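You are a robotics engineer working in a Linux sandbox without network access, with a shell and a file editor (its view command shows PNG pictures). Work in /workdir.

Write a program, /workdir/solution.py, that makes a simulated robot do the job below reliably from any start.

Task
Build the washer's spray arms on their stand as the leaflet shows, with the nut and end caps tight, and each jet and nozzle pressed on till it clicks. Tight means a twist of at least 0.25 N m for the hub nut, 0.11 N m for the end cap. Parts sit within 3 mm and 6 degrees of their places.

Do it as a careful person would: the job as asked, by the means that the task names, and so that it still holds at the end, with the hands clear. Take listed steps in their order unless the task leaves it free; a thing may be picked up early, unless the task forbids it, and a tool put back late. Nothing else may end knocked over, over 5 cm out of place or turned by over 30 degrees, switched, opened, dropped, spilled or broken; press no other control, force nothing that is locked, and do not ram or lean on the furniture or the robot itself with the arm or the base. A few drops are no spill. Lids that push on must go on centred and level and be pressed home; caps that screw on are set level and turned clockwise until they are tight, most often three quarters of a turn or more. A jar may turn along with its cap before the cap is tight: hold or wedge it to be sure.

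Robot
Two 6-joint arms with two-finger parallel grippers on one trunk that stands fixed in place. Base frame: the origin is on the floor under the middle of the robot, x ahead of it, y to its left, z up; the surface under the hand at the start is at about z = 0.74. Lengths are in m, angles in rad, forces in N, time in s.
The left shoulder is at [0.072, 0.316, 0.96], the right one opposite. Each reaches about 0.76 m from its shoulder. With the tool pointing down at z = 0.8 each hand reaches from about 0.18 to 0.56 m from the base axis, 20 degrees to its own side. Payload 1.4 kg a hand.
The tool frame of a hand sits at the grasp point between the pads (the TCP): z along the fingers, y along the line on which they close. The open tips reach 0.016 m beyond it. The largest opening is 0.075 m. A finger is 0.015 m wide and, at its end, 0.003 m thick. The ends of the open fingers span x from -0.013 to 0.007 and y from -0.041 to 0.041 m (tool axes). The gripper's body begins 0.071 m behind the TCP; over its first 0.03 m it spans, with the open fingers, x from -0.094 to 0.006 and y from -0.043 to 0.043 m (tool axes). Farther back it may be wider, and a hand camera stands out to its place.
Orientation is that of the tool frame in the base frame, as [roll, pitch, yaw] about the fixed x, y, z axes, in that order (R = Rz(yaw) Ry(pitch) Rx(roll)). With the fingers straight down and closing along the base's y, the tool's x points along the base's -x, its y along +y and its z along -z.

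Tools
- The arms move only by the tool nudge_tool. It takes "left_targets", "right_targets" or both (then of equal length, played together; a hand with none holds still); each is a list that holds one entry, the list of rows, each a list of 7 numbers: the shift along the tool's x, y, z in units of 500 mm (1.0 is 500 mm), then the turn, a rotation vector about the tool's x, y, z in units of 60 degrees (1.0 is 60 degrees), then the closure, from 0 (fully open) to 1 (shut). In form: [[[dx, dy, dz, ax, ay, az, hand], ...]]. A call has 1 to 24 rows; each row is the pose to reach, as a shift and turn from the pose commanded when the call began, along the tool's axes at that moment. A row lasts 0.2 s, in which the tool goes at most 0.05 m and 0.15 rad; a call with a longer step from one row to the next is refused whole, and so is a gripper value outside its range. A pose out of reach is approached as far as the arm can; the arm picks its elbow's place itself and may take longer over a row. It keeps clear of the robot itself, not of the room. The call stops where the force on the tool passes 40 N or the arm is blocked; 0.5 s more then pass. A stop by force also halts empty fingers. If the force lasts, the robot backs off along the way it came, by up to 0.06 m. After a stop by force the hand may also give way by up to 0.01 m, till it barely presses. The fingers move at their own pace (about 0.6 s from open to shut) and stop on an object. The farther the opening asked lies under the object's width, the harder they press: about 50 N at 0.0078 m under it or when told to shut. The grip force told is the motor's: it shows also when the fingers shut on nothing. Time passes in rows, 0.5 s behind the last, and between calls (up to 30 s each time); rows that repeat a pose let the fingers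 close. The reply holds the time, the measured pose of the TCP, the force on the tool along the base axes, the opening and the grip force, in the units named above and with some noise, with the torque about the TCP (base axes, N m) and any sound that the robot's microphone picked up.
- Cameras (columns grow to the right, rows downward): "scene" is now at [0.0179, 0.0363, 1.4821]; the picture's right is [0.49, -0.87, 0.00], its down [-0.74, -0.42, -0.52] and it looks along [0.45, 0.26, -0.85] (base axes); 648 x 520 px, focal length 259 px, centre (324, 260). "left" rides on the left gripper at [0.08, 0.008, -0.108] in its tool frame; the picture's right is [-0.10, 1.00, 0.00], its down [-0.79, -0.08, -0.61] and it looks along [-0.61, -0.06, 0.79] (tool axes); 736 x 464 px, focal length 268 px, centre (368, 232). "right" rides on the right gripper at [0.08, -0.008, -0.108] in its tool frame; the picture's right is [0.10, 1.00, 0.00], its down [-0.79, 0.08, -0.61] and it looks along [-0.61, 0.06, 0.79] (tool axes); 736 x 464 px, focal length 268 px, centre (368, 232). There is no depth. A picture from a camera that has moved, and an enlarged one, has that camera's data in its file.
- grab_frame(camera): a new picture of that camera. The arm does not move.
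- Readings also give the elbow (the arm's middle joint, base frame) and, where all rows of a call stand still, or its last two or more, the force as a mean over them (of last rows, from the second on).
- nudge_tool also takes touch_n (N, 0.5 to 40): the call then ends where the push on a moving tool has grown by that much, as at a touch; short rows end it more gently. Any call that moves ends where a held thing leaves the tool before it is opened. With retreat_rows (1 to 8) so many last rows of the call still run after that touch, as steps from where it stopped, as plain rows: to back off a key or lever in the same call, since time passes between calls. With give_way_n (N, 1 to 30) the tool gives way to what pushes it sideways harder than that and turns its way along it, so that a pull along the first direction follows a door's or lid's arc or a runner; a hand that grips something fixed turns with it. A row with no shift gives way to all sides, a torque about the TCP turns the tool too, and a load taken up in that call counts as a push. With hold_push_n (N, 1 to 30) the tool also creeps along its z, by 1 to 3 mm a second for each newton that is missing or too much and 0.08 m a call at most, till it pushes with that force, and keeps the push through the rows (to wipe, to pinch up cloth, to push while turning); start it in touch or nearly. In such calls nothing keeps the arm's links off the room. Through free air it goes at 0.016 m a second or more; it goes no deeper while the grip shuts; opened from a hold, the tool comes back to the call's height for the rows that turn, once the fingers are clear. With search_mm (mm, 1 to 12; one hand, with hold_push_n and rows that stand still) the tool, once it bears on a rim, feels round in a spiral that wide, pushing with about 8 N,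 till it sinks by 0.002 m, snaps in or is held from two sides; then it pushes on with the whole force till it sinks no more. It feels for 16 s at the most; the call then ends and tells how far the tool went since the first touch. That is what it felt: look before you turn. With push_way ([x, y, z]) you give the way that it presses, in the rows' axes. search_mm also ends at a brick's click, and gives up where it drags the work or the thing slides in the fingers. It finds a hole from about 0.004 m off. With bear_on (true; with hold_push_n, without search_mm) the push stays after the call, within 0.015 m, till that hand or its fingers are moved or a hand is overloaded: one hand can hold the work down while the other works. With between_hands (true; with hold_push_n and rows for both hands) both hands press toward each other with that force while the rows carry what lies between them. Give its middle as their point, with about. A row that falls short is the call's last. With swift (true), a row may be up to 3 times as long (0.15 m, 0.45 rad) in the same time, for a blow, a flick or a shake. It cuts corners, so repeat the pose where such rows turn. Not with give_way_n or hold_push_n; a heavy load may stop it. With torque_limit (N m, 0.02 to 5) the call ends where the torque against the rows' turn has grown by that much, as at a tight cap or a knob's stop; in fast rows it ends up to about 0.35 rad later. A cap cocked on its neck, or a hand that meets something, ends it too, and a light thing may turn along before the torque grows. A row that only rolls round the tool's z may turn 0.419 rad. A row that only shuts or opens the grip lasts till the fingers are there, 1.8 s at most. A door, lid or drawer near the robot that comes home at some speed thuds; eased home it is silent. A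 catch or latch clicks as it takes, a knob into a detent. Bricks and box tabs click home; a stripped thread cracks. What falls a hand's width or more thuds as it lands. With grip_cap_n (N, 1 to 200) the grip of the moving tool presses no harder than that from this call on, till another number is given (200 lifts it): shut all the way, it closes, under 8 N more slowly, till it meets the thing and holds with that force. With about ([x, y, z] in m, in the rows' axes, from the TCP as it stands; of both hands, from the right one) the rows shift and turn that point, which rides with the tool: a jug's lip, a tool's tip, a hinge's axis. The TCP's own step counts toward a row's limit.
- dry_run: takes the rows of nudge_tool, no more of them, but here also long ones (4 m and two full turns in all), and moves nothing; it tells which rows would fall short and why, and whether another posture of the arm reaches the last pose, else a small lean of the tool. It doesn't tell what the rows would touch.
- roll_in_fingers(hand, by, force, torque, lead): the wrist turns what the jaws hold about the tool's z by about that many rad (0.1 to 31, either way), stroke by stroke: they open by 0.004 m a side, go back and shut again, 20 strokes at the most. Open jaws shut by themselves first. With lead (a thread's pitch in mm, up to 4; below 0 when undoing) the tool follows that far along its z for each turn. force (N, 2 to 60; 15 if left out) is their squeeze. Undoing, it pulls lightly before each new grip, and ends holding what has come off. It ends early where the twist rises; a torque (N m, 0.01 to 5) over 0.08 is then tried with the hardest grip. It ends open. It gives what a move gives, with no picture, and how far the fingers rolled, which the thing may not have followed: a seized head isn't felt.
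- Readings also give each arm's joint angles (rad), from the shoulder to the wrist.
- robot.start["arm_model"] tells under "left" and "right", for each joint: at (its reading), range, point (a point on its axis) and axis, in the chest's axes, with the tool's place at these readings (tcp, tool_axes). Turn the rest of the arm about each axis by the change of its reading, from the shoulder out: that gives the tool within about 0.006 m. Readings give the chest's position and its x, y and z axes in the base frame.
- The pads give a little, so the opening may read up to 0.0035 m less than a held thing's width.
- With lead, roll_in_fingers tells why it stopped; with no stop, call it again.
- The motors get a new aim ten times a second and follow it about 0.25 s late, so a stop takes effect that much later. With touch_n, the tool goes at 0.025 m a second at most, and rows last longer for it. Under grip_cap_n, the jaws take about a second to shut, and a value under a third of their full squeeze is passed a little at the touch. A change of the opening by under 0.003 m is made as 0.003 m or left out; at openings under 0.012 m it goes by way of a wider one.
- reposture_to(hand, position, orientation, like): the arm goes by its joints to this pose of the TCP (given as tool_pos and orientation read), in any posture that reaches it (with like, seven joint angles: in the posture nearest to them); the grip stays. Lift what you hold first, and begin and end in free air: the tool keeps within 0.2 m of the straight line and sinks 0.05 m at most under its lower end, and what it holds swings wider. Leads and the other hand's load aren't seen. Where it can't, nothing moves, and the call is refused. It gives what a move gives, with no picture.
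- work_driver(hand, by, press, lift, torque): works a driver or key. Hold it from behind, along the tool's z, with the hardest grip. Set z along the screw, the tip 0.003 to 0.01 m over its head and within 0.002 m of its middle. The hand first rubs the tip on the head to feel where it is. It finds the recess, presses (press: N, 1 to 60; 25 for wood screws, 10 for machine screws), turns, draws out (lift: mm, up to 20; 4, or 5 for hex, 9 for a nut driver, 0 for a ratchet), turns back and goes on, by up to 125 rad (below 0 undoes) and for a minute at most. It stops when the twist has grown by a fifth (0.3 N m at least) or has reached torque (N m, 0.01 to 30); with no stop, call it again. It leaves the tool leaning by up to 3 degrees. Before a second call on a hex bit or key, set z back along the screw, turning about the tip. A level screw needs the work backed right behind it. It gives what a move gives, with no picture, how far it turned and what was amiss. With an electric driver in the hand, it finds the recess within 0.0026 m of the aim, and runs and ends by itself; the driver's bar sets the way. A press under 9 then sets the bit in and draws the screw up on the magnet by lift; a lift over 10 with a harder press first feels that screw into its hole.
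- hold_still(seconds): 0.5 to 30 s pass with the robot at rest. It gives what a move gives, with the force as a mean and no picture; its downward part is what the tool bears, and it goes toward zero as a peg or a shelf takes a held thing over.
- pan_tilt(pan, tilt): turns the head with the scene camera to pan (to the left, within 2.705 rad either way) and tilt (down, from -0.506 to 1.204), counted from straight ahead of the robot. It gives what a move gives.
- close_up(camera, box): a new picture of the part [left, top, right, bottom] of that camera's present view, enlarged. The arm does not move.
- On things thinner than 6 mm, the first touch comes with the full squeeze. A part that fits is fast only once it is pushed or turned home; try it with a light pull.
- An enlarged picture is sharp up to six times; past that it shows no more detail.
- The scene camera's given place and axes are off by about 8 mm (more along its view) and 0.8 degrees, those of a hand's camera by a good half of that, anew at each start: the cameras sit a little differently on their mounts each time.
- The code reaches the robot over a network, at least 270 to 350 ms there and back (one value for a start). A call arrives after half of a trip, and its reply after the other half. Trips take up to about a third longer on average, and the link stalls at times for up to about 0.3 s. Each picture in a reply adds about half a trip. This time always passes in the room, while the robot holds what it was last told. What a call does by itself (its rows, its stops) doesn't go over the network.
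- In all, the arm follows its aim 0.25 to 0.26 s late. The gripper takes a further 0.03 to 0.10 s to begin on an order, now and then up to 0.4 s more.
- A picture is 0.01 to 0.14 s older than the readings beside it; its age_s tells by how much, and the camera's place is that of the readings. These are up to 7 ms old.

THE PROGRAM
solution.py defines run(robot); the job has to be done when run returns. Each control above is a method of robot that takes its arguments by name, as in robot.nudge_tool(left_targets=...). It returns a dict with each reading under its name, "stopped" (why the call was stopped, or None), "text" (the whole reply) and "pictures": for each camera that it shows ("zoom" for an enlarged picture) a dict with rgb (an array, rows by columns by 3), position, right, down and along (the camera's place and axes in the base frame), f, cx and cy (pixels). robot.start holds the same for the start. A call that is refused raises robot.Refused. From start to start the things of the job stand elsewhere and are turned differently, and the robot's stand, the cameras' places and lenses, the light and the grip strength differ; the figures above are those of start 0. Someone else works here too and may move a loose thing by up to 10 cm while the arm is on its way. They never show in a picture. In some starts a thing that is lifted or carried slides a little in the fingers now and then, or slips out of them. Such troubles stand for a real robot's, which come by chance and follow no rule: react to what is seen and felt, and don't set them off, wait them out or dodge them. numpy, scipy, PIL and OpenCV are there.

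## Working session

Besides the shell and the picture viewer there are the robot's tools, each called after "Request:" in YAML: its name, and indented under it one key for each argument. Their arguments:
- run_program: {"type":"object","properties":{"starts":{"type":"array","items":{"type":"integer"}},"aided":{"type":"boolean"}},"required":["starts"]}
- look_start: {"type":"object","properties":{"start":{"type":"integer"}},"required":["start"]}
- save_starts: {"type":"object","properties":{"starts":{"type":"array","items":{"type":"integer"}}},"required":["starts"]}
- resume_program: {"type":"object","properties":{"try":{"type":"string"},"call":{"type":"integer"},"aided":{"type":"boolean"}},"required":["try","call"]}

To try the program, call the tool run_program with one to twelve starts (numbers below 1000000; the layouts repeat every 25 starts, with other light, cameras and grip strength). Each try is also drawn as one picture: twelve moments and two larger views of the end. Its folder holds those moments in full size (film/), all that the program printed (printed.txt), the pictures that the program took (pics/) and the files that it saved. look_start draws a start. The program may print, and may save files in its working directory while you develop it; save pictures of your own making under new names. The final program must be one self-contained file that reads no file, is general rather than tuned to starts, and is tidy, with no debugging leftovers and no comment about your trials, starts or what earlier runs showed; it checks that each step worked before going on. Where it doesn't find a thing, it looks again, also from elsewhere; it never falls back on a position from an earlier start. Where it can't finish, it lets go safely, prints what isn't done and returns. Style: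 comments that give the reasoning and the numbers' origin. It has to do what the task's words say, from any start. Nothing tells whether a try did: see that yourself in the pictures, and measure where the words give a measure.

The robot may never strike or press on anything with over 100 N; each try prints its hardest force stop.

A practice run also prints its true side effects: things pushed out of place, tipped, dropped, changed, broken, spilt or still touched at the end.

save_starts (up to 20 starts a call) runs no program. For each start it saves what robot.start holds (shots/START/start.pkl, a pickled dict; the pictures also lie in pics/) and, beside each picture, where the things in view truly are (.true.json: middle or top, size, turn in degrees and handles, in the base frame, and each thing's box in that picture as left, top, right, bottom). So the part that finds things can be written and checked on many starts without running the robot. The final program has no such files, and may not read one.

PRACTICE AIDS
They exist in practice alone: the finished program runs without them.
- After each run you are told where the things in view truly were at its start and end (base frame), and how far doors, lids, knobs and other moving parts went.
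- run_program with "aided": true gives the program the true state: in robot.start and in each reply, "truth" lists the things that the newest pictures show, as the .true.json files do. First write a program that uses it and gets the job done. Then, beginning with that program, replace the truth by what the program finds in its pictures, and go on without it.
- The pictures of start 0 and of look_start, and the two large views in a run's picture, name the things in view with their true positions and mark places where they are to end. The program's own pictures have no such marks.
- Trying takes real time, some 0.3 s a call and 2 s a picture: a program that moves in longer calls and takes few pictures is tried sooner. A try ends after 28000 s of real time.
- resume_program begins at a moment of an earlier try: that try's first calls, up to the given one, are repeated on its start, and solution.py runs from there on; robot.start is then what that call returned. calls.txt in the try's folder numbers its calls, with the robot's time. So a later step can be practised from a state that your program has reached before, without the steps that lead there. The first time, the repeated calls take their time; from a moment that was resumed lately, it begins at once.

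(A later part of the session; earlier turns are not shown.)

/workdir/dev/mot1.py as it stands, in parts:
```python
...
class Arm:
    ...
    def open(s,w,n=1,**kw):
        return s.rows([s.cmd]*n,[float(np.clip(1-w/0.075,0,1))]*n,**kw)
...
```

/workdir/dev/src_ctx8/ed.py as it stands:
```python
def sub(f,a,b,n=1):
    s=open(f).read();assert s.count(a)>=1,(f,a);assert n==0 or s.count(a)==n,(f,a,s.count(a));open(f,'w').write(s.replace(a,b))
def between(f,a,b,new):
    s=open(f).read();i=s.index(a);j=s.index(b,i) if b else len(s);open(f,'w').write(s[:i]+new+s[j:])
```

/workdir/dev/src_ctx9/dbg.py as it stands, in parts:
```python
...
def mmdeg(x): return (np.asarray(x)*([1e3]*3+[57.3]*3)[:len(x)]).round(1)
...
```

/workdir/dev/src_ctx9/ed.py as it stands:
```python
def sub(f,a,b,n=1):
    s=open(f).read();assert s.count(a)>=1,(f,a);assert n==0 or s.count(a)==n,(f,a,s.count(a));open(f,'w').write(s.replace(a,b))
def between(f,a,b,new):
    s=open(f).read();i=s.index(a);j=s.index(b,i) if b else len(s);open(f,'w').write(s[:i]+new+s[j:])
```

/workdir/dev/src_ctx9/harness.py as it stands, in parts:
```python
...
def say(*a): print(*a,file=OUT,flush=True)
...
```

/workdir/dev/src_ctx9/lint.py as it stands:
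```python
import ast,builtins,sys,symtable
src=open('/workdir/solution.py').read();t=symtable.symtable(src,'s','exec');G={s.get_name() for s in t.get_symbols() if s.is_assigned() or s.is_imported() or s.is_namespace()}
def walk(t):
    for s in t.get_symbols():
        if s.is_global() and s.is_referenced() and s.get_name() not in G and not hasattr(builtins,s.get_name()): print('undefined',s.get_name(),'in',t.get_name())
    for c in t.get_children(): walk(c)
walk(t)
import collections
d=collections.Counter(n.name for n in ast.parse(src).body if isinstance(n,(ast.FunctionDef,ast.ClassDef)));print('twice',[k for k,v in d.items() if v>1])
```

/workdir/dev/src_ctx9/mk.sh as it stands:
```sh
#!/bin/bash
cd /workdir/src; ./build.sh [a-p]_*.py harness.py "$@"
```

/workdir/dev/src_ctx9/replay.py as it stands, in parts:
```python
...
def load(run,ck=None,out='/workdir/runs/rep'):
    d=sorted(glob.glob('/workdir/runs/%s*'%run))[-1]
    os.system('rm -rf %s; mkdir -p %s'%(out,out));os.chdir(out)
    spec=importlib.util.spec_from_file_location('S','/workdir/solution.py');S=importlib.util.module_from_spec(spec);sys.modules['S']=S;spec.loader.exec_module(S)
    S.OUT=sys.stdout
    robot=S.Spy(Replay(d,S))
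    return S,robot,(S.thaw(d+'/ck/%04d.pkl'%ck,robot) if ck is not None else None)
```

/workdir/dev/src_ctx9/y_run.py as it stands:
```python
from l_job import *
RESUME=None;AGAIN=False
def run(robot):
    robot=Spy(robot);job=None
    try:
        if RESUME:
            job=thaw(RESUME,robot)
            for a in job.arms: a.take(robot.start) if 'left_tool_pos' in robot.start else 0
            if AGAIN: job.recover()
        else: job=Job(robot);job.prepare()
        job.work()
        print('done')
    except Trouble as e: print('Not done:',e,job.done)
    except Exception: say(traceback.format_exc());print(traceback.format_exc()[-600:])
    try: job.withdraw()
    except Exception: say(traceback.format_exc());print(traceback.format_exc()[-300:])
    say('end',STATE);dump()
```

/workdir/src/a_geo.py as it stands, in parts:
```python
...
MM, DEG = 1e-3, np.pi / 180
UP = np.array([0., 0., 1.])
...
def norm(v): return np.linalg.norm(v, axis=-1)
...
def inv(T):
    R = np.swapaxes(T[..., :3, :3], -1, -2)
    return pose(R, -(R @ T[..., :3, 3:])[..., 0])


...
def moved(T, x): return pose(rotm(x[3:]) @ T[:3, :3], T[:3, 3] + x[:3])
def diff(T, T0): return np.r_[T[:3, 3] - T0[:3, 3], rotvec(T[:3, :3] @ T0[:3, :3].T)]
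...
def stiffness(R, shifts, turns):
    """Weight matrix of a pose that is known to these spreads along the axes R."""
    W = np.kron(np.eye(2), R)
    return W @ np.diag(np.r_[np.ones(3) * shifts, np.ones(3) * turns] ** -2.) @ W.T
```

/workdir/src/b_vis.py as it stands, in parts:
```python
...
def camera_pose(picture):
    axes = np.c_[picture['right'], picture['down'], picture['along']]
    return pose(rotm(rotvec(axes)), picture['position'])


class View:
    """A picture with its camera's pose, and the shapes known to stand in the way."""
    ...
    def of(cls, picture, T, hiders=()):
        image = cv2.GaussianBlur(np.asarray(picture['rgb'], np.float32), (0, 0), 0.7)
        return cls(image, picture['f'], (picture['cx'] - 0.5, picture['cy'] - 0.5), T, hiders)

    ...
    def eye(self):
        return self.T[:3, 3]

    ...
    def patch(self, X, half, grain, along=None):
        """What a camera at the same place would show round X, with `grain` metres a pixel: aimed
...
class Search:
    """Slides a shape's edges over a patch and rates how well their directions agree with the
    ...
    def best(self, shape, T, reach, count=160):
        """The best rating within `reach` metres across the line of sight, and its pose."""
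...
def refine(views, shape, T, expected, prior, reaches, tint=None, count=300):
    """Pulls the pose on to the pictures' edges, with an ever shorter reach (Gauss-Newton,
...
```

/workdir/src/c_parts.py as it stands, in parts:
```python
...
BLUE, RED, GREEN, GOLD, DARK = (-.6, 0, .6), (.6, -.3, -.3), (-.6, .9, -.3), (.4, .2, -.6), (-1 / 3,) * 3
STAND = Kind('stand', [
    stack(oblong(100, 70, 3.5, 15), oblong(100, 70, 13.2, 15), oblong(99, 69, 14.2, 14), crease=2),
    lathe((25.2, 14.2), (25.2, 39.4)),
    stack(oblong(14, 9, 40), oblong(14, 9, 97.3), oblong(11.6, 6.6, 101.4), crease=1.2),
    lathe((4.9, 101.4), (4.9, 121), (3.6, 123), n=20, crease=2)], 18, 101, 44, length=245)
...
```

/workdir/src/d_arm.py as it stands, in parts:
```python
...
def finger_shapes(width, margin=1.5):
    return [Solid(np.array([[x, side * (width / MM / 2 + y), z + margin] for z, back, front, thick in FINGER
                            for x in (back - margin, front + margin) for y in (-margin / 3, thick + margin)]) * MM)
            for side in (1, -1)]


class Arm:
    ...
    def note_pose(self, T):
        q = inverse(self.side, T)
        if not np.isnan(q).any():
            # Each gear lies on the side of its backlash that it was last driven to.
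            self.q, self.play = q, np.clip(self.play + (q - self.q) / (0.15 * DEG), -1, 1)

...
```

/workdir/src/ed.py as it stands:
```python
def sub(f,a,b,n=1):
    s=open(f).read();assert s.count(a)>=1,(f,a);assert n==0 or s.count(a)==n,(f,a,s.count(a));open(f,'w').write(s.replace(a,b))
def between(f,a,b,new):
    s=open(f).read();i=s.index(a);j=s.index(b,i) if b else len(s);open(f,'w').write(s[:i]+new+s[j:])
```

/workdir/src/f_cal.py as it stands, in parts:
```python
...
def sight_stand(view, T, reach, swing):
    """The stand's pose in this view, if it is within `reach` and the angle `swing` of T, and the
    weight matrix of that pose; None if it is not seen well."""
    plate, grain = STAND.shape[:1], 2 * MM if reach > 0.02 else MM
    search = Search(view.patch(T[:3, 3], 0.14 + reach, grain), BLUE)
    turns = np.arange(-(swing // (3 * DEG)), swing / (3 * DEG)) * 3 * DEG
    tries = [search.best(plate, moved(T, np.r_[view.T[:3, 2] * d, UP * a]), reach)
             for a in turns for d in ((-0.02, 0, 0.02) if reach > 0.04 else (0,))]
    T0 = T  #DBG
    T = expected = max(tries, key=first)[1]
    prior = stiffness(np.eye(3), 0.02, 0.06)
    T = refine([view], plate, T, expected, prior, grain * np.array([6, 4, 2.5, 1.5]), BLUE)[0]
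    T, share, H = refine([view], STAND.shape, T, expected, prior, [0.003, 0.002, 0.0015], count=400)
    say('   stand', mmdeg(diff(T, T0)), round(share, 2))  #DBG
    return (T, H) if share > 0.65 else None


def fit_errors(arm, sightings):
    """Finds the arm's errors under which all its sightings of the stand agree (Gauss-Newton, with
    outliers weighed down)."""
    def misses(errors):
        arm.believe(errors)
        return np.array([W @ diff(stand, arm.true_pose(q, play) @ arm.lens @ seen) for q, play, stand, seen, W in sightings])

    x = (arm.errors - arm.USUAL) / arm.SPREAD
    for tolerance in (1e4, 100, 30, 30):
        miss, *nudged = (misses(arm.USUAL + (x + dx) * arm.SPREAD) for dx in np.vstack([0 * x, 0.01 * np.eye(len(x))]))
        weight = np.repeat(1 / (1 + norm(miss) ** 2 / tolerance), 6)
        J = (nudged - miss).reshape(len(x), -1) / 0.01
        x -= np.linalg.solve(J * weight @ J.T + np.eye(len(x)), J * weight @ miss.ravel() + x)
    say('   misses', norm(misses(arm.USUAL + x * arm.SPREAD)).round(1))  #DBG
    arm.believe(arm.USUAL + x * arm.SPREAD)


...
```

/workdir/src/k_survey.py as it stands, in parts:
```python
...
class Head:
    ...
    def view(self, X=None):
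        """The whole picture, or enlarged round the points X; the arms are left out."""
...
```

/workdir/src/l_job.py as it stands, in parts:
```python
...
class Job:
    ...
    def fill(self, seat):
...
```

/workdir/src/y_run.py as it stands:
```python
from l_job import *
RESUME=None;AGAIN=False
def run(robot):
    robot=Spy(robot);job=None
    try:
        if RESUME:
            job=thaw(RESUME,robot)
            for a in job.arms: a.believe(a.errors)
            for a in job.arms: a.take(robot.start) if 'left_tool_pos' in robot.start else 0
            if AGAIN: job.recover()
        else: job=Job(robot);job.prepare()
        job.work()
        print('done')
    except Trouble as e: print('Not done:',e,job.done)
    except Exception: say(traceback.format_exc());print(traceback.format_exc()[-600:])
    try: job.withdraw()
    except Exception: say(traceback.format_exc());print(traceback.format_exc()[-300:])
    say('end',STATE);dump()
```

View /workdir/pics/a.png

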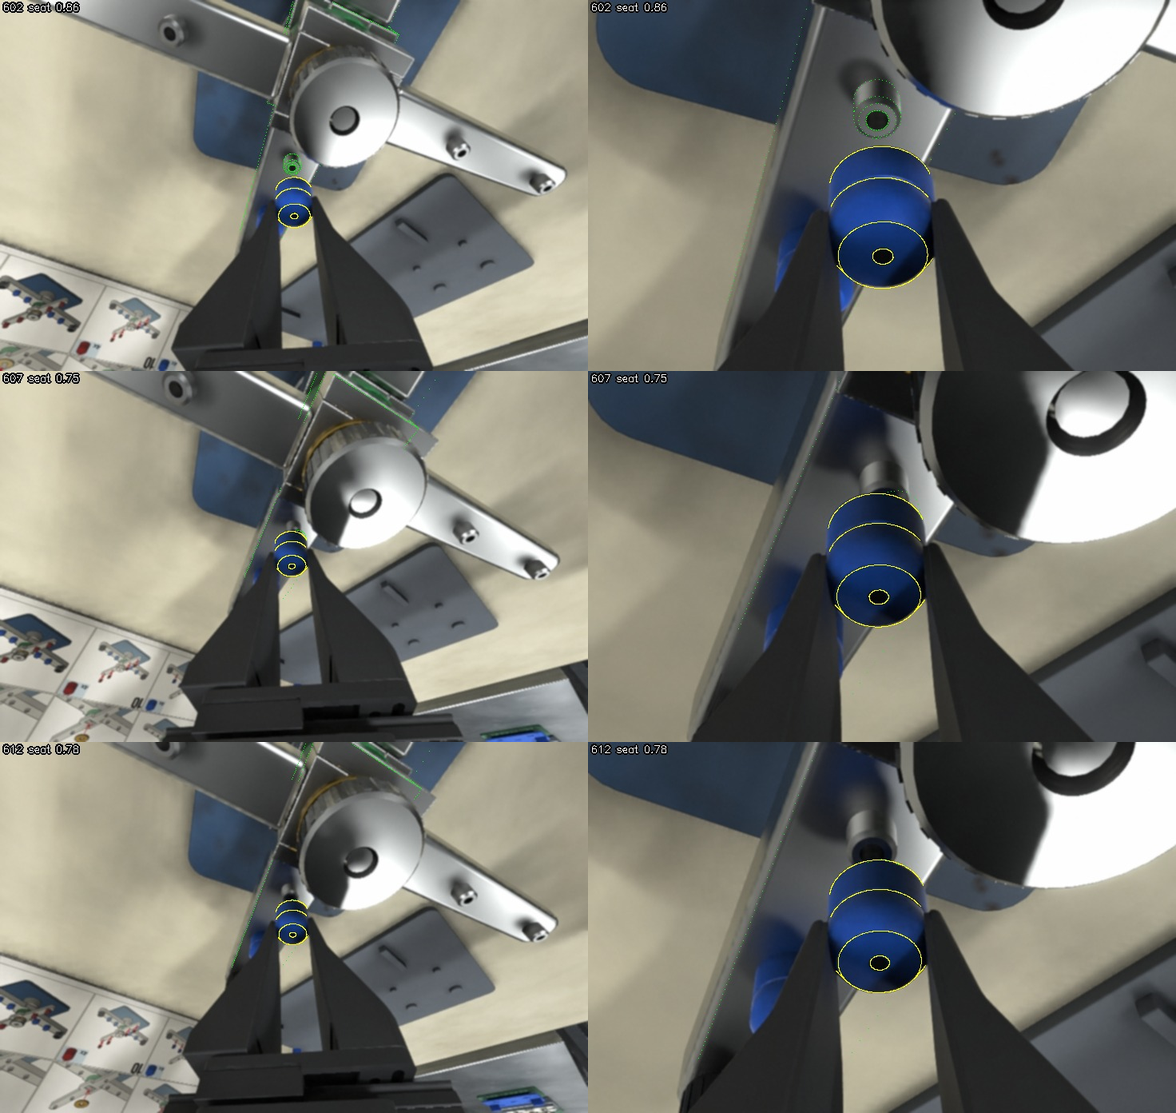

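```bash
cd /workdir/src; cat > /tmp/e.py <<'EOF'
from ed import *
between('j_mount.py',"        fits.append(refine([wide, close]","    carrier = T @ carried",'''        T, share, H = refine([wide, close], shape, T, guess, prior, np.array([1.5, 1, 0.7, 0.5]) * MM, None, 1200)
        # A wrong fit may meet more edges by hiding the faint ones, so straying counts against it.
        strayed = norm((T @ carried @ seat.T - expected @ seat.T)[:3, 3]) / MM
        fits.append((share - min(strayed ** 2 / (400 if before is None else 100), 0.25), share, T, H))
        if fits[-1][0] > 0.72:
            break
    _, share, T, H = max(fits, key=first)
''')
EOF
PYTHONPATH=. python /tmp/e.py; ./mk.sh y_run.py; cat > r4.py <<'EOF'
from replay import *
S,robot,job=load('033_start5',588)
job.robot.robot.start={}
try: job.fill(job.bench.seats[job.done])
except End as e: print(e)
EOF
python r4.py | grep "guide\|call" | sed 's/  */ /g'
cat > t54.py <<'EOF'
from t38 import *
import glob,json,os,time
builtins.say=lambda *a:None
import f_cal
def views(run):
    d='/workdir/runs/'+run;ck=sorted(glob.glob(d+'/ck/*.pkl'))[0];job=load(ck);n0=int(ck[-8:-4])
    L=pickle.load(open(d+'/log.pkl','rb'));pics=sorted([f for f in glob.glob(d+'/pics/*.png') if not os.path.basename(f).startswith('000')],key=lambda f:int(os.path.basename(f).split('_')[0]))
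    ls=[l for l in L if l[1] in('close_up','grab_frame')]
    for l,f in zip(ls,pics):
        if l[0]<=n0 and l[2]['camera']!='scene':
            arm=job.arms[l[2]['camera']=='right'];p=json.load(open(f[:-3]+'json'));p['rgb']=np.array(Image.open(f).convert('RGB'))
            arm.note_pose(camera_pose(p)@inv(arm.mount));yield l[0],View.of(p,arm.T@arm.lens,[(finger_shapes(.075),arm.T)]),arm.sightings[-1][2]
if __name__=='__main__':
  rng=np.random.default_rng(0)
  for run in sys.argv[1:]:
    out=[]
    for n,v,st in views(run):
        r=[]
        for k in range(3):
            rec=[];builtins.say=lambda *a:rec.append(a);t=time.time()
            s=sight_stand(v,moved(st,rng.normal(0,1,6)*([.006]*3+[.01]*3)),.02,DEG)
            r.append('%.2f/%.0f'%(rec[-1][2],norm(diff(s[0],st)[:3])/MM) if s else '%.2f/-'%rec[-1][2])
        out.append('%d(%.2f) '%(n,norm(v.eye-st[:3,3]))+' '.join(r))
    print(run,round(time.time()-t,1));print(' | '.join(out))
EOF
python t54.py 033_start13 033_start4
```

```text
 guide [0.65] [0.86] [ 1.1 -0.4 0.2 0.2 0.1 0.3] sd [0.2 0.1 0.3 0.2 0.4 0.1]
 guide [0.58] [0.82] [-0.4 -1. 0.5 -0.1 0.1 -0.2] sd [0.1 0.1 0.3 0.2 0.3 0.1]
call 611 nudge_tool differs
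033_start13 0.0
15(0.41) 0.93/2 0.93/2 0.93/2 | 17(0.50) 0.87/2 0.87/2 0.88/2 | 19(0.50) 0.93/2 0.93/2 0.93/2 | 21(0.38) 0.98/0 0.98/0 0.98/0 | 23(0.40) 0.96/2 0.59/- 0.60/- | 25(0.37) 0.62/- 0.79/7 0.61/- | 28(0.38) 0.93/2 0.93/2 0.93/2 | 30(0.40) 0.93/1 0.93/1 0.93/1 | 32(0.42) 0.92/1 0.91/1 0.91/1 | 34(0.33) 0.94/1 0.94/1 0.94/1 | 36(0.41) 0.94/2 0.94/2 0.94/2 | 39(0.39) 0.63/- 0.64/- 0.96/3 | 46(0.37) 0.95/1 0.94/1 0.94/1 | 48(0.30) 0.96/1 0.95/1 0.95/1 | 50(0.29) 0.95/0 0.96/0 0.95/0 | 52(0.39) 0.94/0 0.64/- 0.60/- | 54(0.39) 0.92/1 0.92/1 0.92/1 | 56(0.41) 0.89/1 0.89/1 0.89/1 | 59(0.33) 0.92/1 0.92/1 0.92/1 | 61(0.42) 0.69/4 0.67/4 0.89/2 | 63(0.33) 0.94/1 0.94/1 0.95/1 | 65(0.31) 0.91/0 0.92/0 0.92/0 | 67(0.39) 0.92/1 0.93/1 0.93/1 | 69(0.35) 0.94/1 0.94/1 0.94/1
033_start4 0.0
14(0.36) 0.97/4 0.96/4 0.65/- | 16(0.39) 0.80/1 0.80/1 0.79/1 | 18(0.42) 0.97/1 0.96/1 0.96/1 | 20(0.34) 0.96/0 0.96/0 0.96/0 | 22(0.37) 0.93/1 0.93/1 0.93/1 | 24(0.40) 0.92/0 0.92/0 0.92/0 | 26(0.29) 0.83/0 0.83/0 0.51/- | 28(0.36) 0.83/1 0.84/1 0.82/1 | 30(0.37) 0.92/0 0.91/0 0.92/0 | 32(0.29) 0.66/2 0.91/0 0.68/2 | 34(0.34) 0.94/0 0.94/0 0.94/0 | 37(0.31) 0.68/5 0.68/5 0.69/5 | 45(0.39) 0.69/10 0.92/4 0.92/4 | 47(0.38) 0.74/6 0.94/0 0.74/6 | 49(0.32) 0.72/1 0.75/1 0.72/1 | 51(0.38) 0.72/6 0.89/1 0.89/1 | 53(0.46) 0.92/1 0.92/1 0.92/1 | 55(0.46) 0.92/0 0.93/0 0.68/7 | 58(0.36) 0.74/4 0.89/0 0.89/0 | 60(0.31) 0.91/0 0.90/0 0.91/0 | 62(0.47) 0.91/1 0.91/1 0.92/1 | 64(0.38) 0.95/1 0.95/1 0.95/1 | 66(0.33) 0.87/0 0.69/1 0.70/2 | 69(0.28) 0.60/- 0.94/0 0.94/0
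```

```bash
cd /workdir/src; cat > /tmp/e.py <<'EOF'
from ed import *
between('f_cal.py',"    plate, grain = STAND","def fit_errors",'''    plate, grain = STAND.shape[:1], 2 * MM if reach > 0.02 else MM
    search = Search(view.patch(T[:3, 3], 0.14 + reach, grain), BLUE)
    turns = np.arange(-(swing // (3 * DEG)), swing / (3 * DEG)) * 3 * DEG
    starts = [max((search.best(plate, moved(T, np.r_[view.T[:3, 2] * d * max(reach, 0.04), UP * a]), reach) for a in turns), key=first)
              for d in (0, -0.15, 0.15, -0.35, 0.35)]
    prior, fits = stiffness(np.eye(3), 0.02, 0.06), []
    # The plate's upper edge, its lower edge and its shadow are easily mixed up; the post tells which fit is right.
    for (_, start), shape in itertools.product(sorted(starts, key=first, reverse=True), (plate, STAND.shape)):
        rough = refine([view], shape, start, start, prior, grain * np.array([6, 4, 2.5, 1.5]), BLUE if shape is plate else None)[0]
        fits.append(refine([view], STAND.shape, rough, start, prior, [0.003, 0.002, 0.0015], count=400))
        if fits[-1][1] > 0.85:
            break
    T0 = T  #DBG
    T, share, H = max(fits, key=lambda fit: fit[1])
    say('   stand', mmdeg(diff(T, T0)), round(share, 2), len(fits))  #DBG
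    return (T, H) if share > 0.72 else None


''')
EOF
PYTHONPATH=. python /tmp/e.py; python t54.py 033_start13 033_start4 033_start6
```

```text
033_start13 0.0
15(0.41) 0.93/2 0.93/2 0.93/2 | 17(0.50) 0.87/2 0.87/2 0.88/2 | 19(0.50) 0.93/2 0.94/2 0.93/2 | 21(0.38) 0.98/0 0.98/0 0.98/0 | 23(0.40) 0.96/2 0.96/2 0.95/2 | 25(0.37) 0.93/2 0.93/2 0.93/2 | 28(0.38) 0.93/2 0.93/2 0.93/2 | 30(0.40) 0.93/1 0.93/1 0.93/1 | 32(0.42) 0.92/1 0.91/1 0.91/1 | 34(0.33) 0.94/1 0.94/1 0.94/1 | 36(0.41) 0.94/2 0.94/2 0.94/2 | 39(0.39) 0.96/3 0.96/3 0.96/3 | 46(0.37) 0.95/1 0.94/1 0.94/1 | 48(0.30) 0.95/1 0.95/1 0.95/1 | 50(0.29) 0.95/0 0.96/0 0.95/0 | 52(0.39) 0.94/0 0.94/0 0.94/0 | 54(0.39) 0.92/1 0.92/1 0.92/1 | 56(0.41) 0.89/1 0.89/1 0.89/1 | 59(0.33) 0.92/1 0.92/1 0.92/1 | 61(0.42) 0.89/2 0.89/2 0.89/2 | 63(0.33) 0.94/1 0.94/1 0.94/1 | 65(0.31) 0.91/0 0.92/0 0.92/0 | 67(0.39) 0.92/1 0.93/1 0.93/1 | 69(0.35) 0.94/1 0.94/1 0.95/1
033_start4 0.0
14(0.36) 0.97/4 0.96/4 0.96/4 | 16(0.39) 0.81/4 0.81/4 0.81/4 | 18(0.42) 0.96/1 0.96/1 0.96/1 | 20(0.34) 0.96/0 0.96/0 0.97/0 | 22(0.37) 0.93/1 0.93/1 0.93/1 | 24(0.40) 0.92/0 0.92/0 0.92/0 | 26(0.29) 0.83/0 0.83/2 0.83/2 | 28(0.36) 0.84/1 0.84/1 0.83/1 | 30(0.37) 0.92/0 0.91/0 0.92/0 | 32(0.29) 0.91/0 0.91/0 0.91/0 | 34(0.34) 0.94/0 0.94/0 0.94/0 | 37(0.31) 0.90/1 0.90/1 0.91/1 | 45(0.39) 0.92/4 0.92/4 0.92/4 | 47(0.38) 0.94/0 0.94/0 0.94/0 | 49(0.32) 0.91/0 0.91/0 0.91/0 | 51(0.38) 0.90/1 0.89/1 0.90/1 | 53(0.46) 0.92/1 0.92/1 0.93/1 | 55(0.46) 0.92/0 0.93/0 0.93/0 | 58(0.36) 0.89/0 0.89/0 0.89/0 | 60(0.31) 0.90/0 0.90/0 0.91/0 | 62(0.47) 0.91/1 0.91/1 0.91/1 | 64(0.38) 0.95/1 0.95/1 0.95/1 | 66(0.33) 0.87/0 0.84/0 0.84/0 | 69(0.28) 0.94/0 0.94/0 0.94/0
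033_start6 0.0
14(0.33) 0.99/1 0.99/1 0.99/1 | 16(0.32) 0.98/1 0.98/1 0.98/1 | 18(0.31) 0.96/0 0.96/0 0.96/0 | 20(0.39) 0.93/0 0.92/0 0.92/0 | 23(0.31) 0.92/1 0.92/1 0.92/1 | 25(0.38) 0.93/0 0.93/0 0.93/0 | 27(0.29) 0.88/0 0.88/0 0.88/0 | 29(0.39) 0.90/1 0.90/1 0.90/1 | 31(0.39) 0.87/1 0.88/1 0.87/1 | 34(0.36) 0.91/1 0.91/1 0.92/1 | 42(0.52) 0.90/4 0.90/4 0.89/4 | 44(0.63) 0.91/1 0.91/1 0.91/1 | 46(0.62) 0.77/15 0.77/1 0.77/15 | 48(0.50) 0.88/1 0.88/1 0.88/1 | 50(0.45) 0.89/1 0.90/1 0.90/1 | 52(0.45) 0.89/1 0.88/1 0.89/1 | 54(0.43) 0.92/0 0.91/1 0.91/1 | 56(0.62) 0.88/1 0.88/1 0.88/1 | 58(0.63) 0.85/2 0.85/2 0.86/2 | 60(0.49) 0.90/1 0.91/1 0.90/1 | 62(0.37) 0.91/1 0.91/1 0.91/1 | 65(0.36) 0.95/1 0.95/1 0.96/1
```

```bash
cd /workdir/src; sed -i 's/return (T, H) if share > 0.72 else None/return (T, H) if share > 0.78 else None/' f_cal.py; ./mk.sh y_run.py; python lint.py; cp -r /workdir/src /workdir/dev/src_ctx11
```

```text
twice []
```

Request:
run_program:
  starts: [6,7,9,10,11,12,15,16]
  aided: true

```text
start 6: the program ran to its end; ended at 97 s after 41 calls; force stops 0; side effects: none; picture: runs/034_start6/film.png
truly, at the start (base frame, m): arm stand middle [0.388, 0.434, 0.802], turned 140.0 degrees; bearing ring middle [0.18, 0.854, 0.752], turned -86.0 degrees; wash arm middle [0.216, 0.626, 0.772], turned 45.0 degrees; arm spacer middle [0.671, 0.159, 0.756], turned -132.0 degrees; rinse arm middle [0.541, 0.301, 0.768], turned 45.0 degrees; thrust washer middle [0.605, 0.18, 0.76], turned -45.0 degrees; hub nut middle [0.392, 0.137, 0.75], turned -94.0 degrees; end cap middle [0.024, 0.645, 0.757], turned 91.0 degrees; end cap middle [0.074, 0.668, 0.757], turned -45.0 degrees; wash jet middle [0.02, 0.541, 0.751], turned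 55.0 degrees; wash jet middle [0.117, 0.619, 0.757], turned -45.0 degrees; wash jet middle [0.193, 0.691, 0.757], turned 76.0 degrees; wash jet middle [0.105, 0.749, 0.757], turned 33.0 degrees; rinse nozzle middle [0.426, 0.175, 0.757], turned 148.0 degrees; rinse nozzle middle [0.53, 0.205, 0.757], turned -45.0 degrees; rinse nozzle middle [0.561, 0.239, 0.757], turned 64.0 degrees
truly, at the end (base frame, m): arm stand middle [0.388, 0.434, 0.802], turned 140.0 degrees; bearing ring middle [0.18, 0.854, 0.752], turned -86.0 degrees; wash arm middle [0.216, 0.626, 0.772], turned 45.0 degrees; arm spacer middle [0.671, 0.159, 0.756], turned -132.0 degrees; rinse arm middle [0.541, 0.301, 0.768], turned 45.0 degrees; thrust washer middle [0.605, 0.18, 0.76], turned -45.0 degrees; hub nut middle [0.392, 0.137, 0.75], turned -94.0 degrees; end cap middle [0.024, 0.645, 0.757], turned 91.0 degrees; end cap middle [0.074, 0.668, 0.757], turned -45.0 degrees; wash jet middle [0.02, 0.541, 0.751], turned 55.0 degrees; wash jet middle [0.117, 0.619, 0.757], turned -45.0 degrees; wash jet middle [0.193, 0.691, 0.757], turned 76.0 degrees; wash jet middle [0.105, 0.749, 0.757], turned 33.0 degrees; rinse nozzle middle [0.426, 0.175, 0.757], turned 148.0 degrees; rinse nozzle middle [0.53, 0.205, 0.757], turned -45.0 degrees; rinse nozzle middle [0.561, 0.239, 0.757], turned 64.0 degrees
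Setback: the right hand did not find the stand
Setback: no free way for the right arm
Setback: no free way for the right arm
Not done: too many setbacks 0
 arm.true_pose(PARK * [arm.side, 1, 1, 1, 1, 1], 0), relief, rest=0)
    ~~~~~~^^^^^^^^^^^^^^^^^^^^^^^^^^^^^^^^^^^^^^^^^^^^^^^^^^^^^^^^^^^^^^^^^^^^^^^^^
  File "solution.py", line 969, in travel
    raise NoWay('no free way for the %s arm' % arm.hand)
<run_path>.NoWay: no free way for the right arm

start 7: the program ran to its end; ended at 18 s after 10 calls; force stops 0; side effects: none; picture: runs/034_start7/film.png
truly, at the start (base frame, m): arm stand middle [0.526, -0.192, 0.802], turned -114.0 degrees; bearing ring middle [0.613, 0.229, 0.752], turned 32.0 degrees; wash arm middle [0.545, 0.04, 0.772], turned 0.0 degrees; arm spacer middle [0.619, -0.545, 0.757], turned 32.0 degrees; rinse arm middle [0.545, -0.42, 0.768], turned 0.0 degrees; thrust washer middle [0.505, -0.55, 0.76], turned -90.0 degrees; hub nut middle [0.371, -0.579, 0.758], turned 167.0 degrees; end cap middle [0.41, 0.17, 0.757], turned -90.0 degrees; end cap middle [0.475, 0.17, 0.757], turned -90.0 degrees; wash jet middle [0.26, 0.163, 0.749], turned -80.0 degrees; wash jet middle [0.474, 0.091, 0.757], turned -178.0 degrees; wash jet middle [0.492, -0.008, 0.749], turned 86.0 degrees; wash jet middle [0.711, 0.192, 0.757], turned 168.0 degrees; rinse nozzle middle [0.362, -0.359, 0.749], turned -40.0 degrees; rinse nozzle middle [0.546, -0.51, 0.757], turned -58.0 degrees; rinse nozzle middle [0.485, -0.466, 0.757], turned 8.0 degrees
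truly, at the end (base frame, m): arm stand middle [0.526, -0.192, 0.802], turned -114.0 degrees; bearing ring middle [0.613, 0.229, 0.752], turned 32.0 degrees; wash arm middle [0.545, 0.04, 0.772], turned 0.0 degrees; arm spacer middle [0.619, -0.545, 0.757], turned 32.0 degrees; rinse arm middle [0.545, -0.42, 0.768], turned 0.0 degrees; thrust washer middle [0.505, -0.55, 0.76], turned -90.0 degrees; hub nut middle [0.371, -0.579, 0.758], turned 167.0 degrees; end cap middle [0.41, 0.17, 0.757], turned -90.0 degrees; end cap middle [0.475, 0.17, 0.757], turned -90.0 degrees; wash jet middle [0.26, 0.163, 0.749], turned -80.0 degrees; wash jet middle [0.474, 0.091, 0.757], turned -178.0 degrees; wash jet middle [0.492, -0.008, 0.749], turned 86.0 degrees; wash jet middle [0.711, 0.192, 0.757], turned 168.0 degrees; rinse nozzle middle [0.362, -0.359, 0.749], turned -40.0 degrees; rinse nozzle middle [0.546, -0.51, 0.757], turned -58.0 degrees; rinse nozzle middle [0.485, -0.466, 0.757], turned 8.0 degrees
Setback: the left arm was stopped on its way
Setback: the right arm was stopped on its way
Not done: too many setbacks 0

start 9: the program ran to its end; ended at 30 s after 15 calls; force stops 0; side effects: none; picture: runs/034_start9/film.png
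truly, at the start (base frame, m): arm stand middle [0.48, 0.163, 0.802], turned -68.0 degrees; bearing ring middle [0.634, 0.577, 0.752], turned 135.0 degrees; wash arm middle [0.545, 0.44, 0.772], turned 0.0 degrees; arm spacer middle [0.656, -0.173, 0.757], turned 60.0 degrees; rinse arm middle [0.545, -0.02, 0.768], turned 0.0 degrees; thrust washer middle [0.505, -0.15, 0.76], turned -90.0 degrees; hub nut middle [0.391, -0.127, 0.758], turned -91.0 degrees; end cap middle [0.234, 0.48, 0.75], turned -48.0 degrees; end cap middle [0.475, 0.57, 0.757], turned -90.0 degrees; wash jet middle [0.366, 0.371, 0.749], turned -13.0 degrees; wash jet middle [0.494, 0.51, 0.757], turned 60.0 degrees; wash jet middle [0.53, 0.505, 0.757], turned -90.0 degrees; wash jet middle [0.489, 0.642, 0.75], turned 178.0 degrees; rinse nozzle middle [0.427, -0.179, 0.757], turned 10.0 degrees; rinse nozzle middle [0.47, -0.08, 0.757], turned -90.0 degrees; rinse nozzle middle [0.549, -0.093, 0.757], turned 108.0 degrees
truly, at the end (base frame, m): arm stand middle [0.48, 0.163, 0.802], turned -68.0 degrees; bearing ring middle [0.634, 0.577, 0.752], turned 135.0 degrees; wash arm middle [0.545, 0.44, 0.772], turned 0.0 degrees; arm spacer middle [0.656, -0.173, 0.757], turned 60.0 degrees; rinse arm middle [0.545, -0.02, 0.768], turned 0.0 degrees; thrust washer middle [0.505, -0.15, 0.76], turned -90.0 degrees; hub nut middle [0.391, -0.127, 0.758], turned -91.0 degrees; end cap middle [0.234, 0.48, 0.75], turned -48.0 degrees; end cap middle [0.475, 0.57, 0.757], turned -90.0 degrees; wash jet middle [0.366, 0.371, 0.749], turned -13.0 degrees; wash jet middle [0.494, 0.51, 0.757], turned 60.0 degrees; wash jet middle [0.53, 0.505, 0.757], turned -90.0 degrees; wash jet middle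 [0.489, 0.642, 0.75], turned 178.0 degrees; rinse nozzle middle [0.427, -0.179, 0.757], turned 10.0 degrees; rinse nozzle middle [0.47, -0.08, 0.757], turned -90.0 degrees; rinse nozzle middle [0.549, -0.093, 0.757], turned 108.0 degrees
Setback: the left hand did not find the stand
Setback: no free way for the left arm
Setback: no free way for the left arm
Not done: too many setbacks 0
, arm.true_pose(PARK * [arm.side, 1, 1, 1, 1, 1], 0), relief, rest=0)
    ~~~~~~^^^^^^^^^^^^^^^^^^^^^^^^^^^^^^^^^^^^^^^^^^^^^^^^^^^^^^^^^^^^^^^^^^^^^^^^^
  File "solution.py", line 969, in travel
    raise NoWay('no free way for the %s arm' % arm.hand)
<run_path>.NoWay: no free way for the left arm

start 10: the program ran to its end; ended at 30 s after 15 calls; force stops 0; side effects: none; picture: runs/034_start10/film.png
truly, at the start (base frame, m): arm stand middle [0.463, 0.146, 0.802], turned 18.0 degrees; bearing ring middle [0.643, 0.547, 0.752], turned -105.0 degrees; wash arm middle [0.545, 0.39, 0.772], turned 0.0 degrees; arm spacer middle [0.729, -0.158, 0.755], turned -141.0 degrees; rinse arm middle [0.545, -0.07, 0.768], turned 0.0 degrees; thrust washer middle [0.505, -0.2, 0.76], turned -90.0 degrees; hub nut middle [0.343, -0.078, 0.75], turned -6.0 degrees; end cap middle [0.224, 0.411, 0.75], turned 1.0 degrees; end cap middle [0.475, 0.52, 0.757], turned -90.0 degrees; wash jet middle [0.253, 0.469, 0.749], turned -170.0 degrees; wash jet middle [0.47, 0.455, 0.757], turned -90.0 degrees; wash jet middle [0.53, 0.455, 0.757], turned -90.0 degrees; wash jet middle [0.567, 0.618, 0.749], turned 81.0 degrees; rinse nozzle middle [0.442, -0.026, 0.749], turned -173.0 degrees; rinse nozzle middle [0.492, -0.159, 0.757], turned -71.0 degrees; rinse nozzle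 middle [0.555, -0.153, 0.757], turned -168.0 degrees
truly, at the end (base frame, m): arm stand middle [0.463, 0.146, 0.802], turned 18.0 degrees; bearing ring middle [0.643, 0.547, 0.752], turned -105.0 degrees; wash arm middle [0.545, 0.39, 0.772], turned 0.0 degrees; arm spacer middle [0.729, -0.158, 0.755], turned -141.0 degrees; rinse arm middle [0.545, -0.07, 0.768], turned 0.0 degrees; thrust washer middle [0.505, -0.2, 0.76], turned -90.0 degrees; hub nut middle [0.343, -0.078, 0.75], turned -6.0 degrees; end cap middle [0.224, 0.411, 0.75], turned 1.0 degrees; end cap middle [0.475, 0.52, 0.757], turned -90.0 degrees; wash jet middle [0.253, 0.469, 0.749], turned -170.0 degrees; wash jet middle [0.47, 0.455, 0.757], turned -90.0 degrees; wash jet middle [0.53, 0.455, 0.757], turned -90.0 degrees; wash jet middle [0.567, 0.618, 0.749], turned 81.0 degrees; rinse nozzle middle [0.442, -0.026, 0.749], turned -173.0 degrees; rinse nozzle middle [0.492, -0.159, 0.757], turned -71.0 degrees; rinse nozzle middle [0.555, -0.153, 0.757], turned -168.0 degrees
Setback: the left hand did not find the stand
Setback: no free way for the left arm
Setback: no free way for the left arm
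Not done: too many setbacks 0
, arm.true_pose(PARK * [arm.side, 1, 1, 1, 1, 1], 0), relief, rest=0)
    ~~~~~~^^^^^^^^^^^^^^^^^^^^^^^^^^^^^^^^^^^^^^^^^^^^^^^^^^^^^^^^^^^^^^^^^^^^^^^^^
  File "solution.py", line 969, in travel
    raise NoWay('no free way for the %s arm' % arm.hand)
<run_path>.NoWay: no free way for the left arm

start 11: the program ran to its end; ended at 111 s after 45 calls; force stops 0; side effects: none; picture: runs/034_start11/film.png
truly, at the start (base frame, m): arm stand middle [0.498, 0.087, 0.802], turned -73.0 degrees; bearing ring middle [0.574, 0.472, 0.752], turned 135.0 degrees; wash arm middle [0.495, 0.289, 0.765], turned 171.0 degrees; arm spacer middle [0.585, -0.25, 0.757], turned 41.0 degrees; rinse arm middle [0.537, -0.115, 0.768], turned 1.0 degrees; thrust washer middle [0.5, -0.246, 0.76], turned -89.0 degrees; hub nut middle [0.398, -0.267, 0.758], turned 30.0 degrees; end cap middle [0.41, 0.47, 0.757], turned -90.0 degrees; end cap middle [0.437, 0.399, 0.757], turned -134.0 degrees; wash jet middle [0.281, 0.385, 0.749], turned -60.0 degrees; wash jet middle [0.571, 0.372, 0.757], turned 78.0 degrees; wash jet middle [0.513, 0.401, 0.757], turned -53.0 degrees; wash jet middle [0.646, 0.418, 0.757], turned 54.0 degrees; rinse nozzle middle [0.379, -0.135, 0.757], turned 176.0 degrees; rinse nozzle middle [0.511, -0.17, 0.757], turned 174.0 degrees; rinse nozzle middle [0.574, -0.166, 0.757], turned 115.0 degrees
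truly, at the end (base frame, m): arm stand middle [0.498, 0.087, 0.802], turned -73.0 degrees; bearing ring middle [0.574, 0.472, 0.752], turned 135.0 degrees; wash arm middle [0.495, 0.289, 0.765], turned 171.0 degrees; arm spacer middle [0.585, -0.25, 0.757], turned 41.0 degrees; rinse arm middle [0.537, -0.115, 0.768], turned 1.0 degrees; thrust washer middle [0.5, -0.246, 0.76], turned -89.0 degrees; hub nut middle [0.398, -0.267, 0.758], turned 30.0 degrees; end cap middle [0.41, 0.47, 0.757], turned -90.0 degrees; end cap middle [0.437, 0.399, 0.757], turned -134.0 degrees; wash jet middle [0.281, 0.385, 0.749], turned -60.0 degrees; wash jet middle [0.571, 0.372, 0.757], turned 78.0 degrees; wash jet middle [0.513, 0.401, 0.757], turned -53.0 degrees; wash jet middle [0.646, 0.418, 0.757], turned 54.0 degrees; rinse nozzle middle [0.379, -0.135, 0.757], turned 176.0 degrees; rinse nozzle middle [0.511, -0.17, 0.757], turned 174.0 degrees; rinse nozzle middle [0.574, -0.166, 0.757], turned 115.0 degrees
Setback: the left arm was stopped on its way
Setback: no free way for the left arm
Setback: no free way for the left arm
Setback: no free way for the left arm
Not done: too many setbacks 0
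, arm.true_pose(PARK * [arm.side, 1, 1, 1, 1, 1], 0), relief, rest=0)
    ~~~~~~^^^^^^^^^^^^^^^^^^^^^^^^^^^^^^^^^^^^^^^^^^^^^^^^^^^^^^^^^^^^^^^^^^^^^^^^^
  File "solution.py", line 969, in travel
    raise NoWay('no free way for the %s arm' % arm.hand)
<run_path>.NoWay: no free way for the left arm

start 12: the program ran to its end; ended at 30 s after 15 calls; force stops 0; side effects: none; picture: runs/034_start12/film.png
truly, at the start (base frame, m): arm stand middle [0.526, -0.184, 0.802], turned -50.0 degrees; bearing ring middle [0.69, 0.235, 0.75], turned -53.0 degrees; wash arm middle [0.545, 0.04, 0.772], turned 0.0 degrees; arm spacer middle [0.63, -0.491, 0.757], turned 48.0 degrees; rinse arm middle [0.551, -0.379, 0.76], turned -179.0 degrees; thrust washer middle [0.505, -0.55, 0.76], turned -90.0 degrees; hub nut middle [0.453, -0.547, 0.758], turned -82.0 degrees; end cap middle [0.41, 0.17, 0.757], turned -90.0 degrees; end cap middle [0.475, 0.17, 0.757], turned -90.0 degrees; wash jet middle [0.333, 0.168, 0.749], turned 164.0 degrees; wash jet middle [0.47, 0.105, 0.757], turned -90.0 degrees; wash jet middle [0.53, 0.105, 0.757], turned -90.0 degrees; wash jet middle [0.634, 0.118, 0.757], turned 126.0 degrees; rinse nozzle middle [0.389, -0.551, 0.757], turned -74.0 degrees; rinse nozzle middle [0.47, -0.48, 0.757], turned -90.0 degrees; rinse nozzle middle [0.54, -0.451, 0.757], turned -115.0 degrees
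truly, at the end (base frame, m): arm stand middle [0.526, -0.184, 0.802], turned -50.0 degrees; bearing ring middle [0.69, 0.235, 0.75], turned -53.0 degrees; wash arm middle [0.545, 0.04, 0.772], turned 0.0 degrees; arm spacer middle [0.63, -0.491, 0.757], turned 48.0 degrees; rinse arm middle [0.551, -0.379, 0.76], turned -179.0 degrees; thrust washer middle [0.505, -0.55, 0.76], turned -90.0 degrees; hub nut middle [0.453, -0.547, 0.758], turned -82.0 degrees; end cap middle [0.41, 0.17, 0.757], turned -90.0 degrees; end cap middle [0.475, 0.17, 0.757], turned -90.0 degrees; wash jet middle [0.333, 0.168, 0.749], turned 164.0 degrees; wash jet middle [0.47, 0.105, 0.757], turned -90.0 degrees; wash jet middle [0.53, 0.105, 0.757], turned -90.0 degrees; wash jet middle [0.634, 0.118, 0.757], turned 126.0 degrees; rinse nozzle middle [0.54, -0.451, 0.757], turned -115.0 degrees; rinse nozzle middle [0.717, -0.423, 0.757], turned -39.0 degrees
Setback: the left hand did not find the stand
Setback: no free way for the left arm
Setback: no free way for the left arm
Not done: too many setbacks 0
, arm.true_pose(PARK * [arm.side, 1, 1, 1, 1, 1], 0), relief, rest=0)
    ~~~~~~^^^^^^^^^^^^^^^^^^^^^^^^^^^^^^^^^^^^^^^^^^^^^^^^^^^^^^^^^^^^^^^^^^^^^^^^^
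  File "solution.py", line 969, in travel
    raise NoWay('no free way for the %s arm' % arm.hand)
<run_path>.NoWay: no free way for the left arm

start 15: the program ran to its end; ended at 29 s after 15 calls; force stops 0; side effects: none; picture: runs/034_start15/film.png
truly, at the start (base frame, m): arm stand middle [0.526, 0.137, 0.802], turned 37.0 degrees; bearing ring middle [0.664, 0.507, 0.752], turned -101.0 degrees; wash arm middle [0.545, 0.34, 0.772], turned 0.0 degrees; arm spacer middle [0.73, -0.2, 0.755], turned -115.0 degrees; rinse arm middle [0.545, -0.12, 0.768], turned 0.0 degrees; thrust washer middle [0.505, -0.25, 0.76], turned -90.0 degrees; hub nut middle [0.336, -0.245, 0.75], turned 94.0 degrees; end cap middle [0.41, 0.47, 0.757], turned -90.0 degrees; end cap middle [0.475, 0.47, 0.757], turned -90.0 degrees; wash jet middle [0.288, 0.443, 0.749], turned 29.0 degrees; wash jet middle [0.489, 0.398, 0.757], turned 68.0 degrees; wash jet middle [0.53, 0.405, 0.757], turned -90.0 degrees; wash jet middle [0.571, 0.488, 0.757], turned 15.0 degrees; rinse nozzle middle [0.394, -0.23, 0.757], turned 79.0 degrees; rinse nozzle middle [0.47, -0.18, 0.757], turned -90.0 degrees; rinse nozzle middle [0.507, -0.165, 0.757], turned 22.0 degrees
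truly, at the end (base frame, m): arm stand middle [0.526, 0.137, 0.802], turned 37.0 degrees; bearing ring middle [0.664, 0.507, 0.752], turned -101.0 degrees; wash arm middle [0.545, 0.34, 0.772], turned 0.0 degrees; arm spacer middle [0.73, -0.2, 0.755], turned -115.0 degrees; rinse arm middle [0.545, -0.12, 0.768], turned 0.0 degrees; thrust washer middle [0.505, -0.25, 0.76], turned -90.0 degrees; hub nut middle [0.336, -0.245, 0.75], turned 94.0 degrees; end cap middle [0.41, 0.47, 0.757], turned -90.0 degrees; end cap middle [0.475, 0.47, 0.757], turned -90.0 degrees; wash jet middle [0.288, 0.443, 0.749], turned 29.0 degrees; wash jet middle [0.489, 0.398, 0.757], turned 68.0 degrees; wash jet middle [0.53, 0.405, 0.757], turned -90.0 degrees; wash jet middle [0.571, 0.488, 0.757], turned 15.0 degrees; rinse nozzle middle [0.394, -0.23, 0.757], turned 79.0 degrees; rinse nozzle middle [0.47, -0.18, 0.757], turned -90.0 degrees; rinse nozzle middle [0.507, -0.165, 0.757], turned 22.0 degrees
Setback: the left hand did not find the stand
Setback: no free way for the left arm
Setback: no free way for the left arm
Not done: too many setbacks 0
, arm.true_pose(PARK * [arm.side, 1, 1, 1, 1, 1], 0), relief, rest=0)
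    ~~~~~~^^^^^^^^^^^^^^^^^^^^^^^^^^^^^^^^^^^^^^^^^^^^^^^^^^^^^^^^^^^^^^^^^^^^^^^^^
  File "solution.py", line 969, in travel
    raise NoWay('no free way for the %s arm' % arm.hand)
<run_path>.NoWay: no free way for the left arm

start 16: the program ran to its end; ended at 30 s after 15 calls; force stops 0; side effects: none; picture: runs/034_start16/film.png
truly, at the start (base frame, m): arm stand middle [0.552, 0.101, 0.802], turned 45.0 degrees; bearing ring middle [0.628, 0.51, 0.752], turned 31.0 degrees; wash arm middle [0.545, 0.34, 0.772], turned 0.0 degrees; arm spacer middle [0.481, -0.315, 0.755], turned -112.0 degrees; rinse arm middle [0.545, -0.12, 0.768], turned 0.0 degrees; thrust washer middle [0.505, -0.25, 0.76], turned -90.0 degrees; hub nut middle [0.357, -0.092, 0.753], turned 47.0 degrees; end cap middle [0.409, 0.496, 0.757], turned 89.0 degrees; end cap middle [0.475, 0.47, 0.757], turned -90.0 degrees; wash jet middle [0.371, 0.437, 0.757], turned 145.0 degrees; wash jet middle [0.47, 0.405, 0.757], turned -90.0 degrees; wash jet middle [0.53, 0.405, 0.757], turned -90.0 degrees; wash jet middle [0.486, 0.544, 0.749], turned -180.0 degrees; rinse nozzle middle [0.36, -0.28, 0.747], turned 91.0 degrees; rinse nozzle middle [0.47, -0.18, 0.757], turned -90.0 degrees; rinse nozzle middle [0.558, -0.201, 0.757], turned -136.0 degrees
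truly, at the end (base frame, m): arm stand middle [0.552, 0.101, 0.802], turned 45.0 degrees; bearing ring middle [0.628, 0.51, 0.752], turned 31.0 degrees; wash arm middle [0.545, 0.34, 0.772], turned 0.0 degrees; arm spacer middle [0.481, -0.315, 0.755], turned -112.0 degrees; rinse arm middle [0.545, -0.12, 0.768], turned 0.0 degrees; thrust washer middle [0.505, -0.25, 0.76], turned -90.0 degrees; hub nut middle [0.357, -0.092, 0.753], turned 47.0 degrees; end cap middle [0.409, 0.496, 0.757], turned 89.0 degrees; end cap middle [0.475, 0.47, 0.757], turned -90.0 degrees; wash jet middle [0.371, 0.437, 0.757], turned 145.0 degrees; wash jet middle [0.47, 0.405, 0.757], turned -90.0 degrees; wash jet middle [0.53, 0.405, 0.757], turned -90.0 degrees; wash jet middle [0.486, 0.544, 0.749], turned -180.0 degrees; rinse nozzle middle [0.36, -0.28, 0.747], turned 91.0 degrees; rinse nozzle middle [0.47, -0.18, 0.757], turned -90.0 degrees; rinse nozzle middle [0.558, -0.201, 0.757], turned -136.0 degrees
Setback: the left hand did not find the stand
Setback: no free way for the left arm
Setback: no free way for the left arm
Not done: too many setbacks 0
, arm.true_pose(PARK * [arm.side, 1, 1, 1, 1, 1], 0), relief, rest=0)
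    ~~~~~~^^^^^^^^^^^^^^^^^^^^^^^^^^^^^^^^^^^^^^^^^^^^^^^^^^^^^^^^^^^^^^^^^^^^^^^^^
  File "solution.py", line 969, in travel
    raise NoWay('no free way for the %s arm' % arm.hand)
<run_path>.NoWay: no free way for the left arm
```

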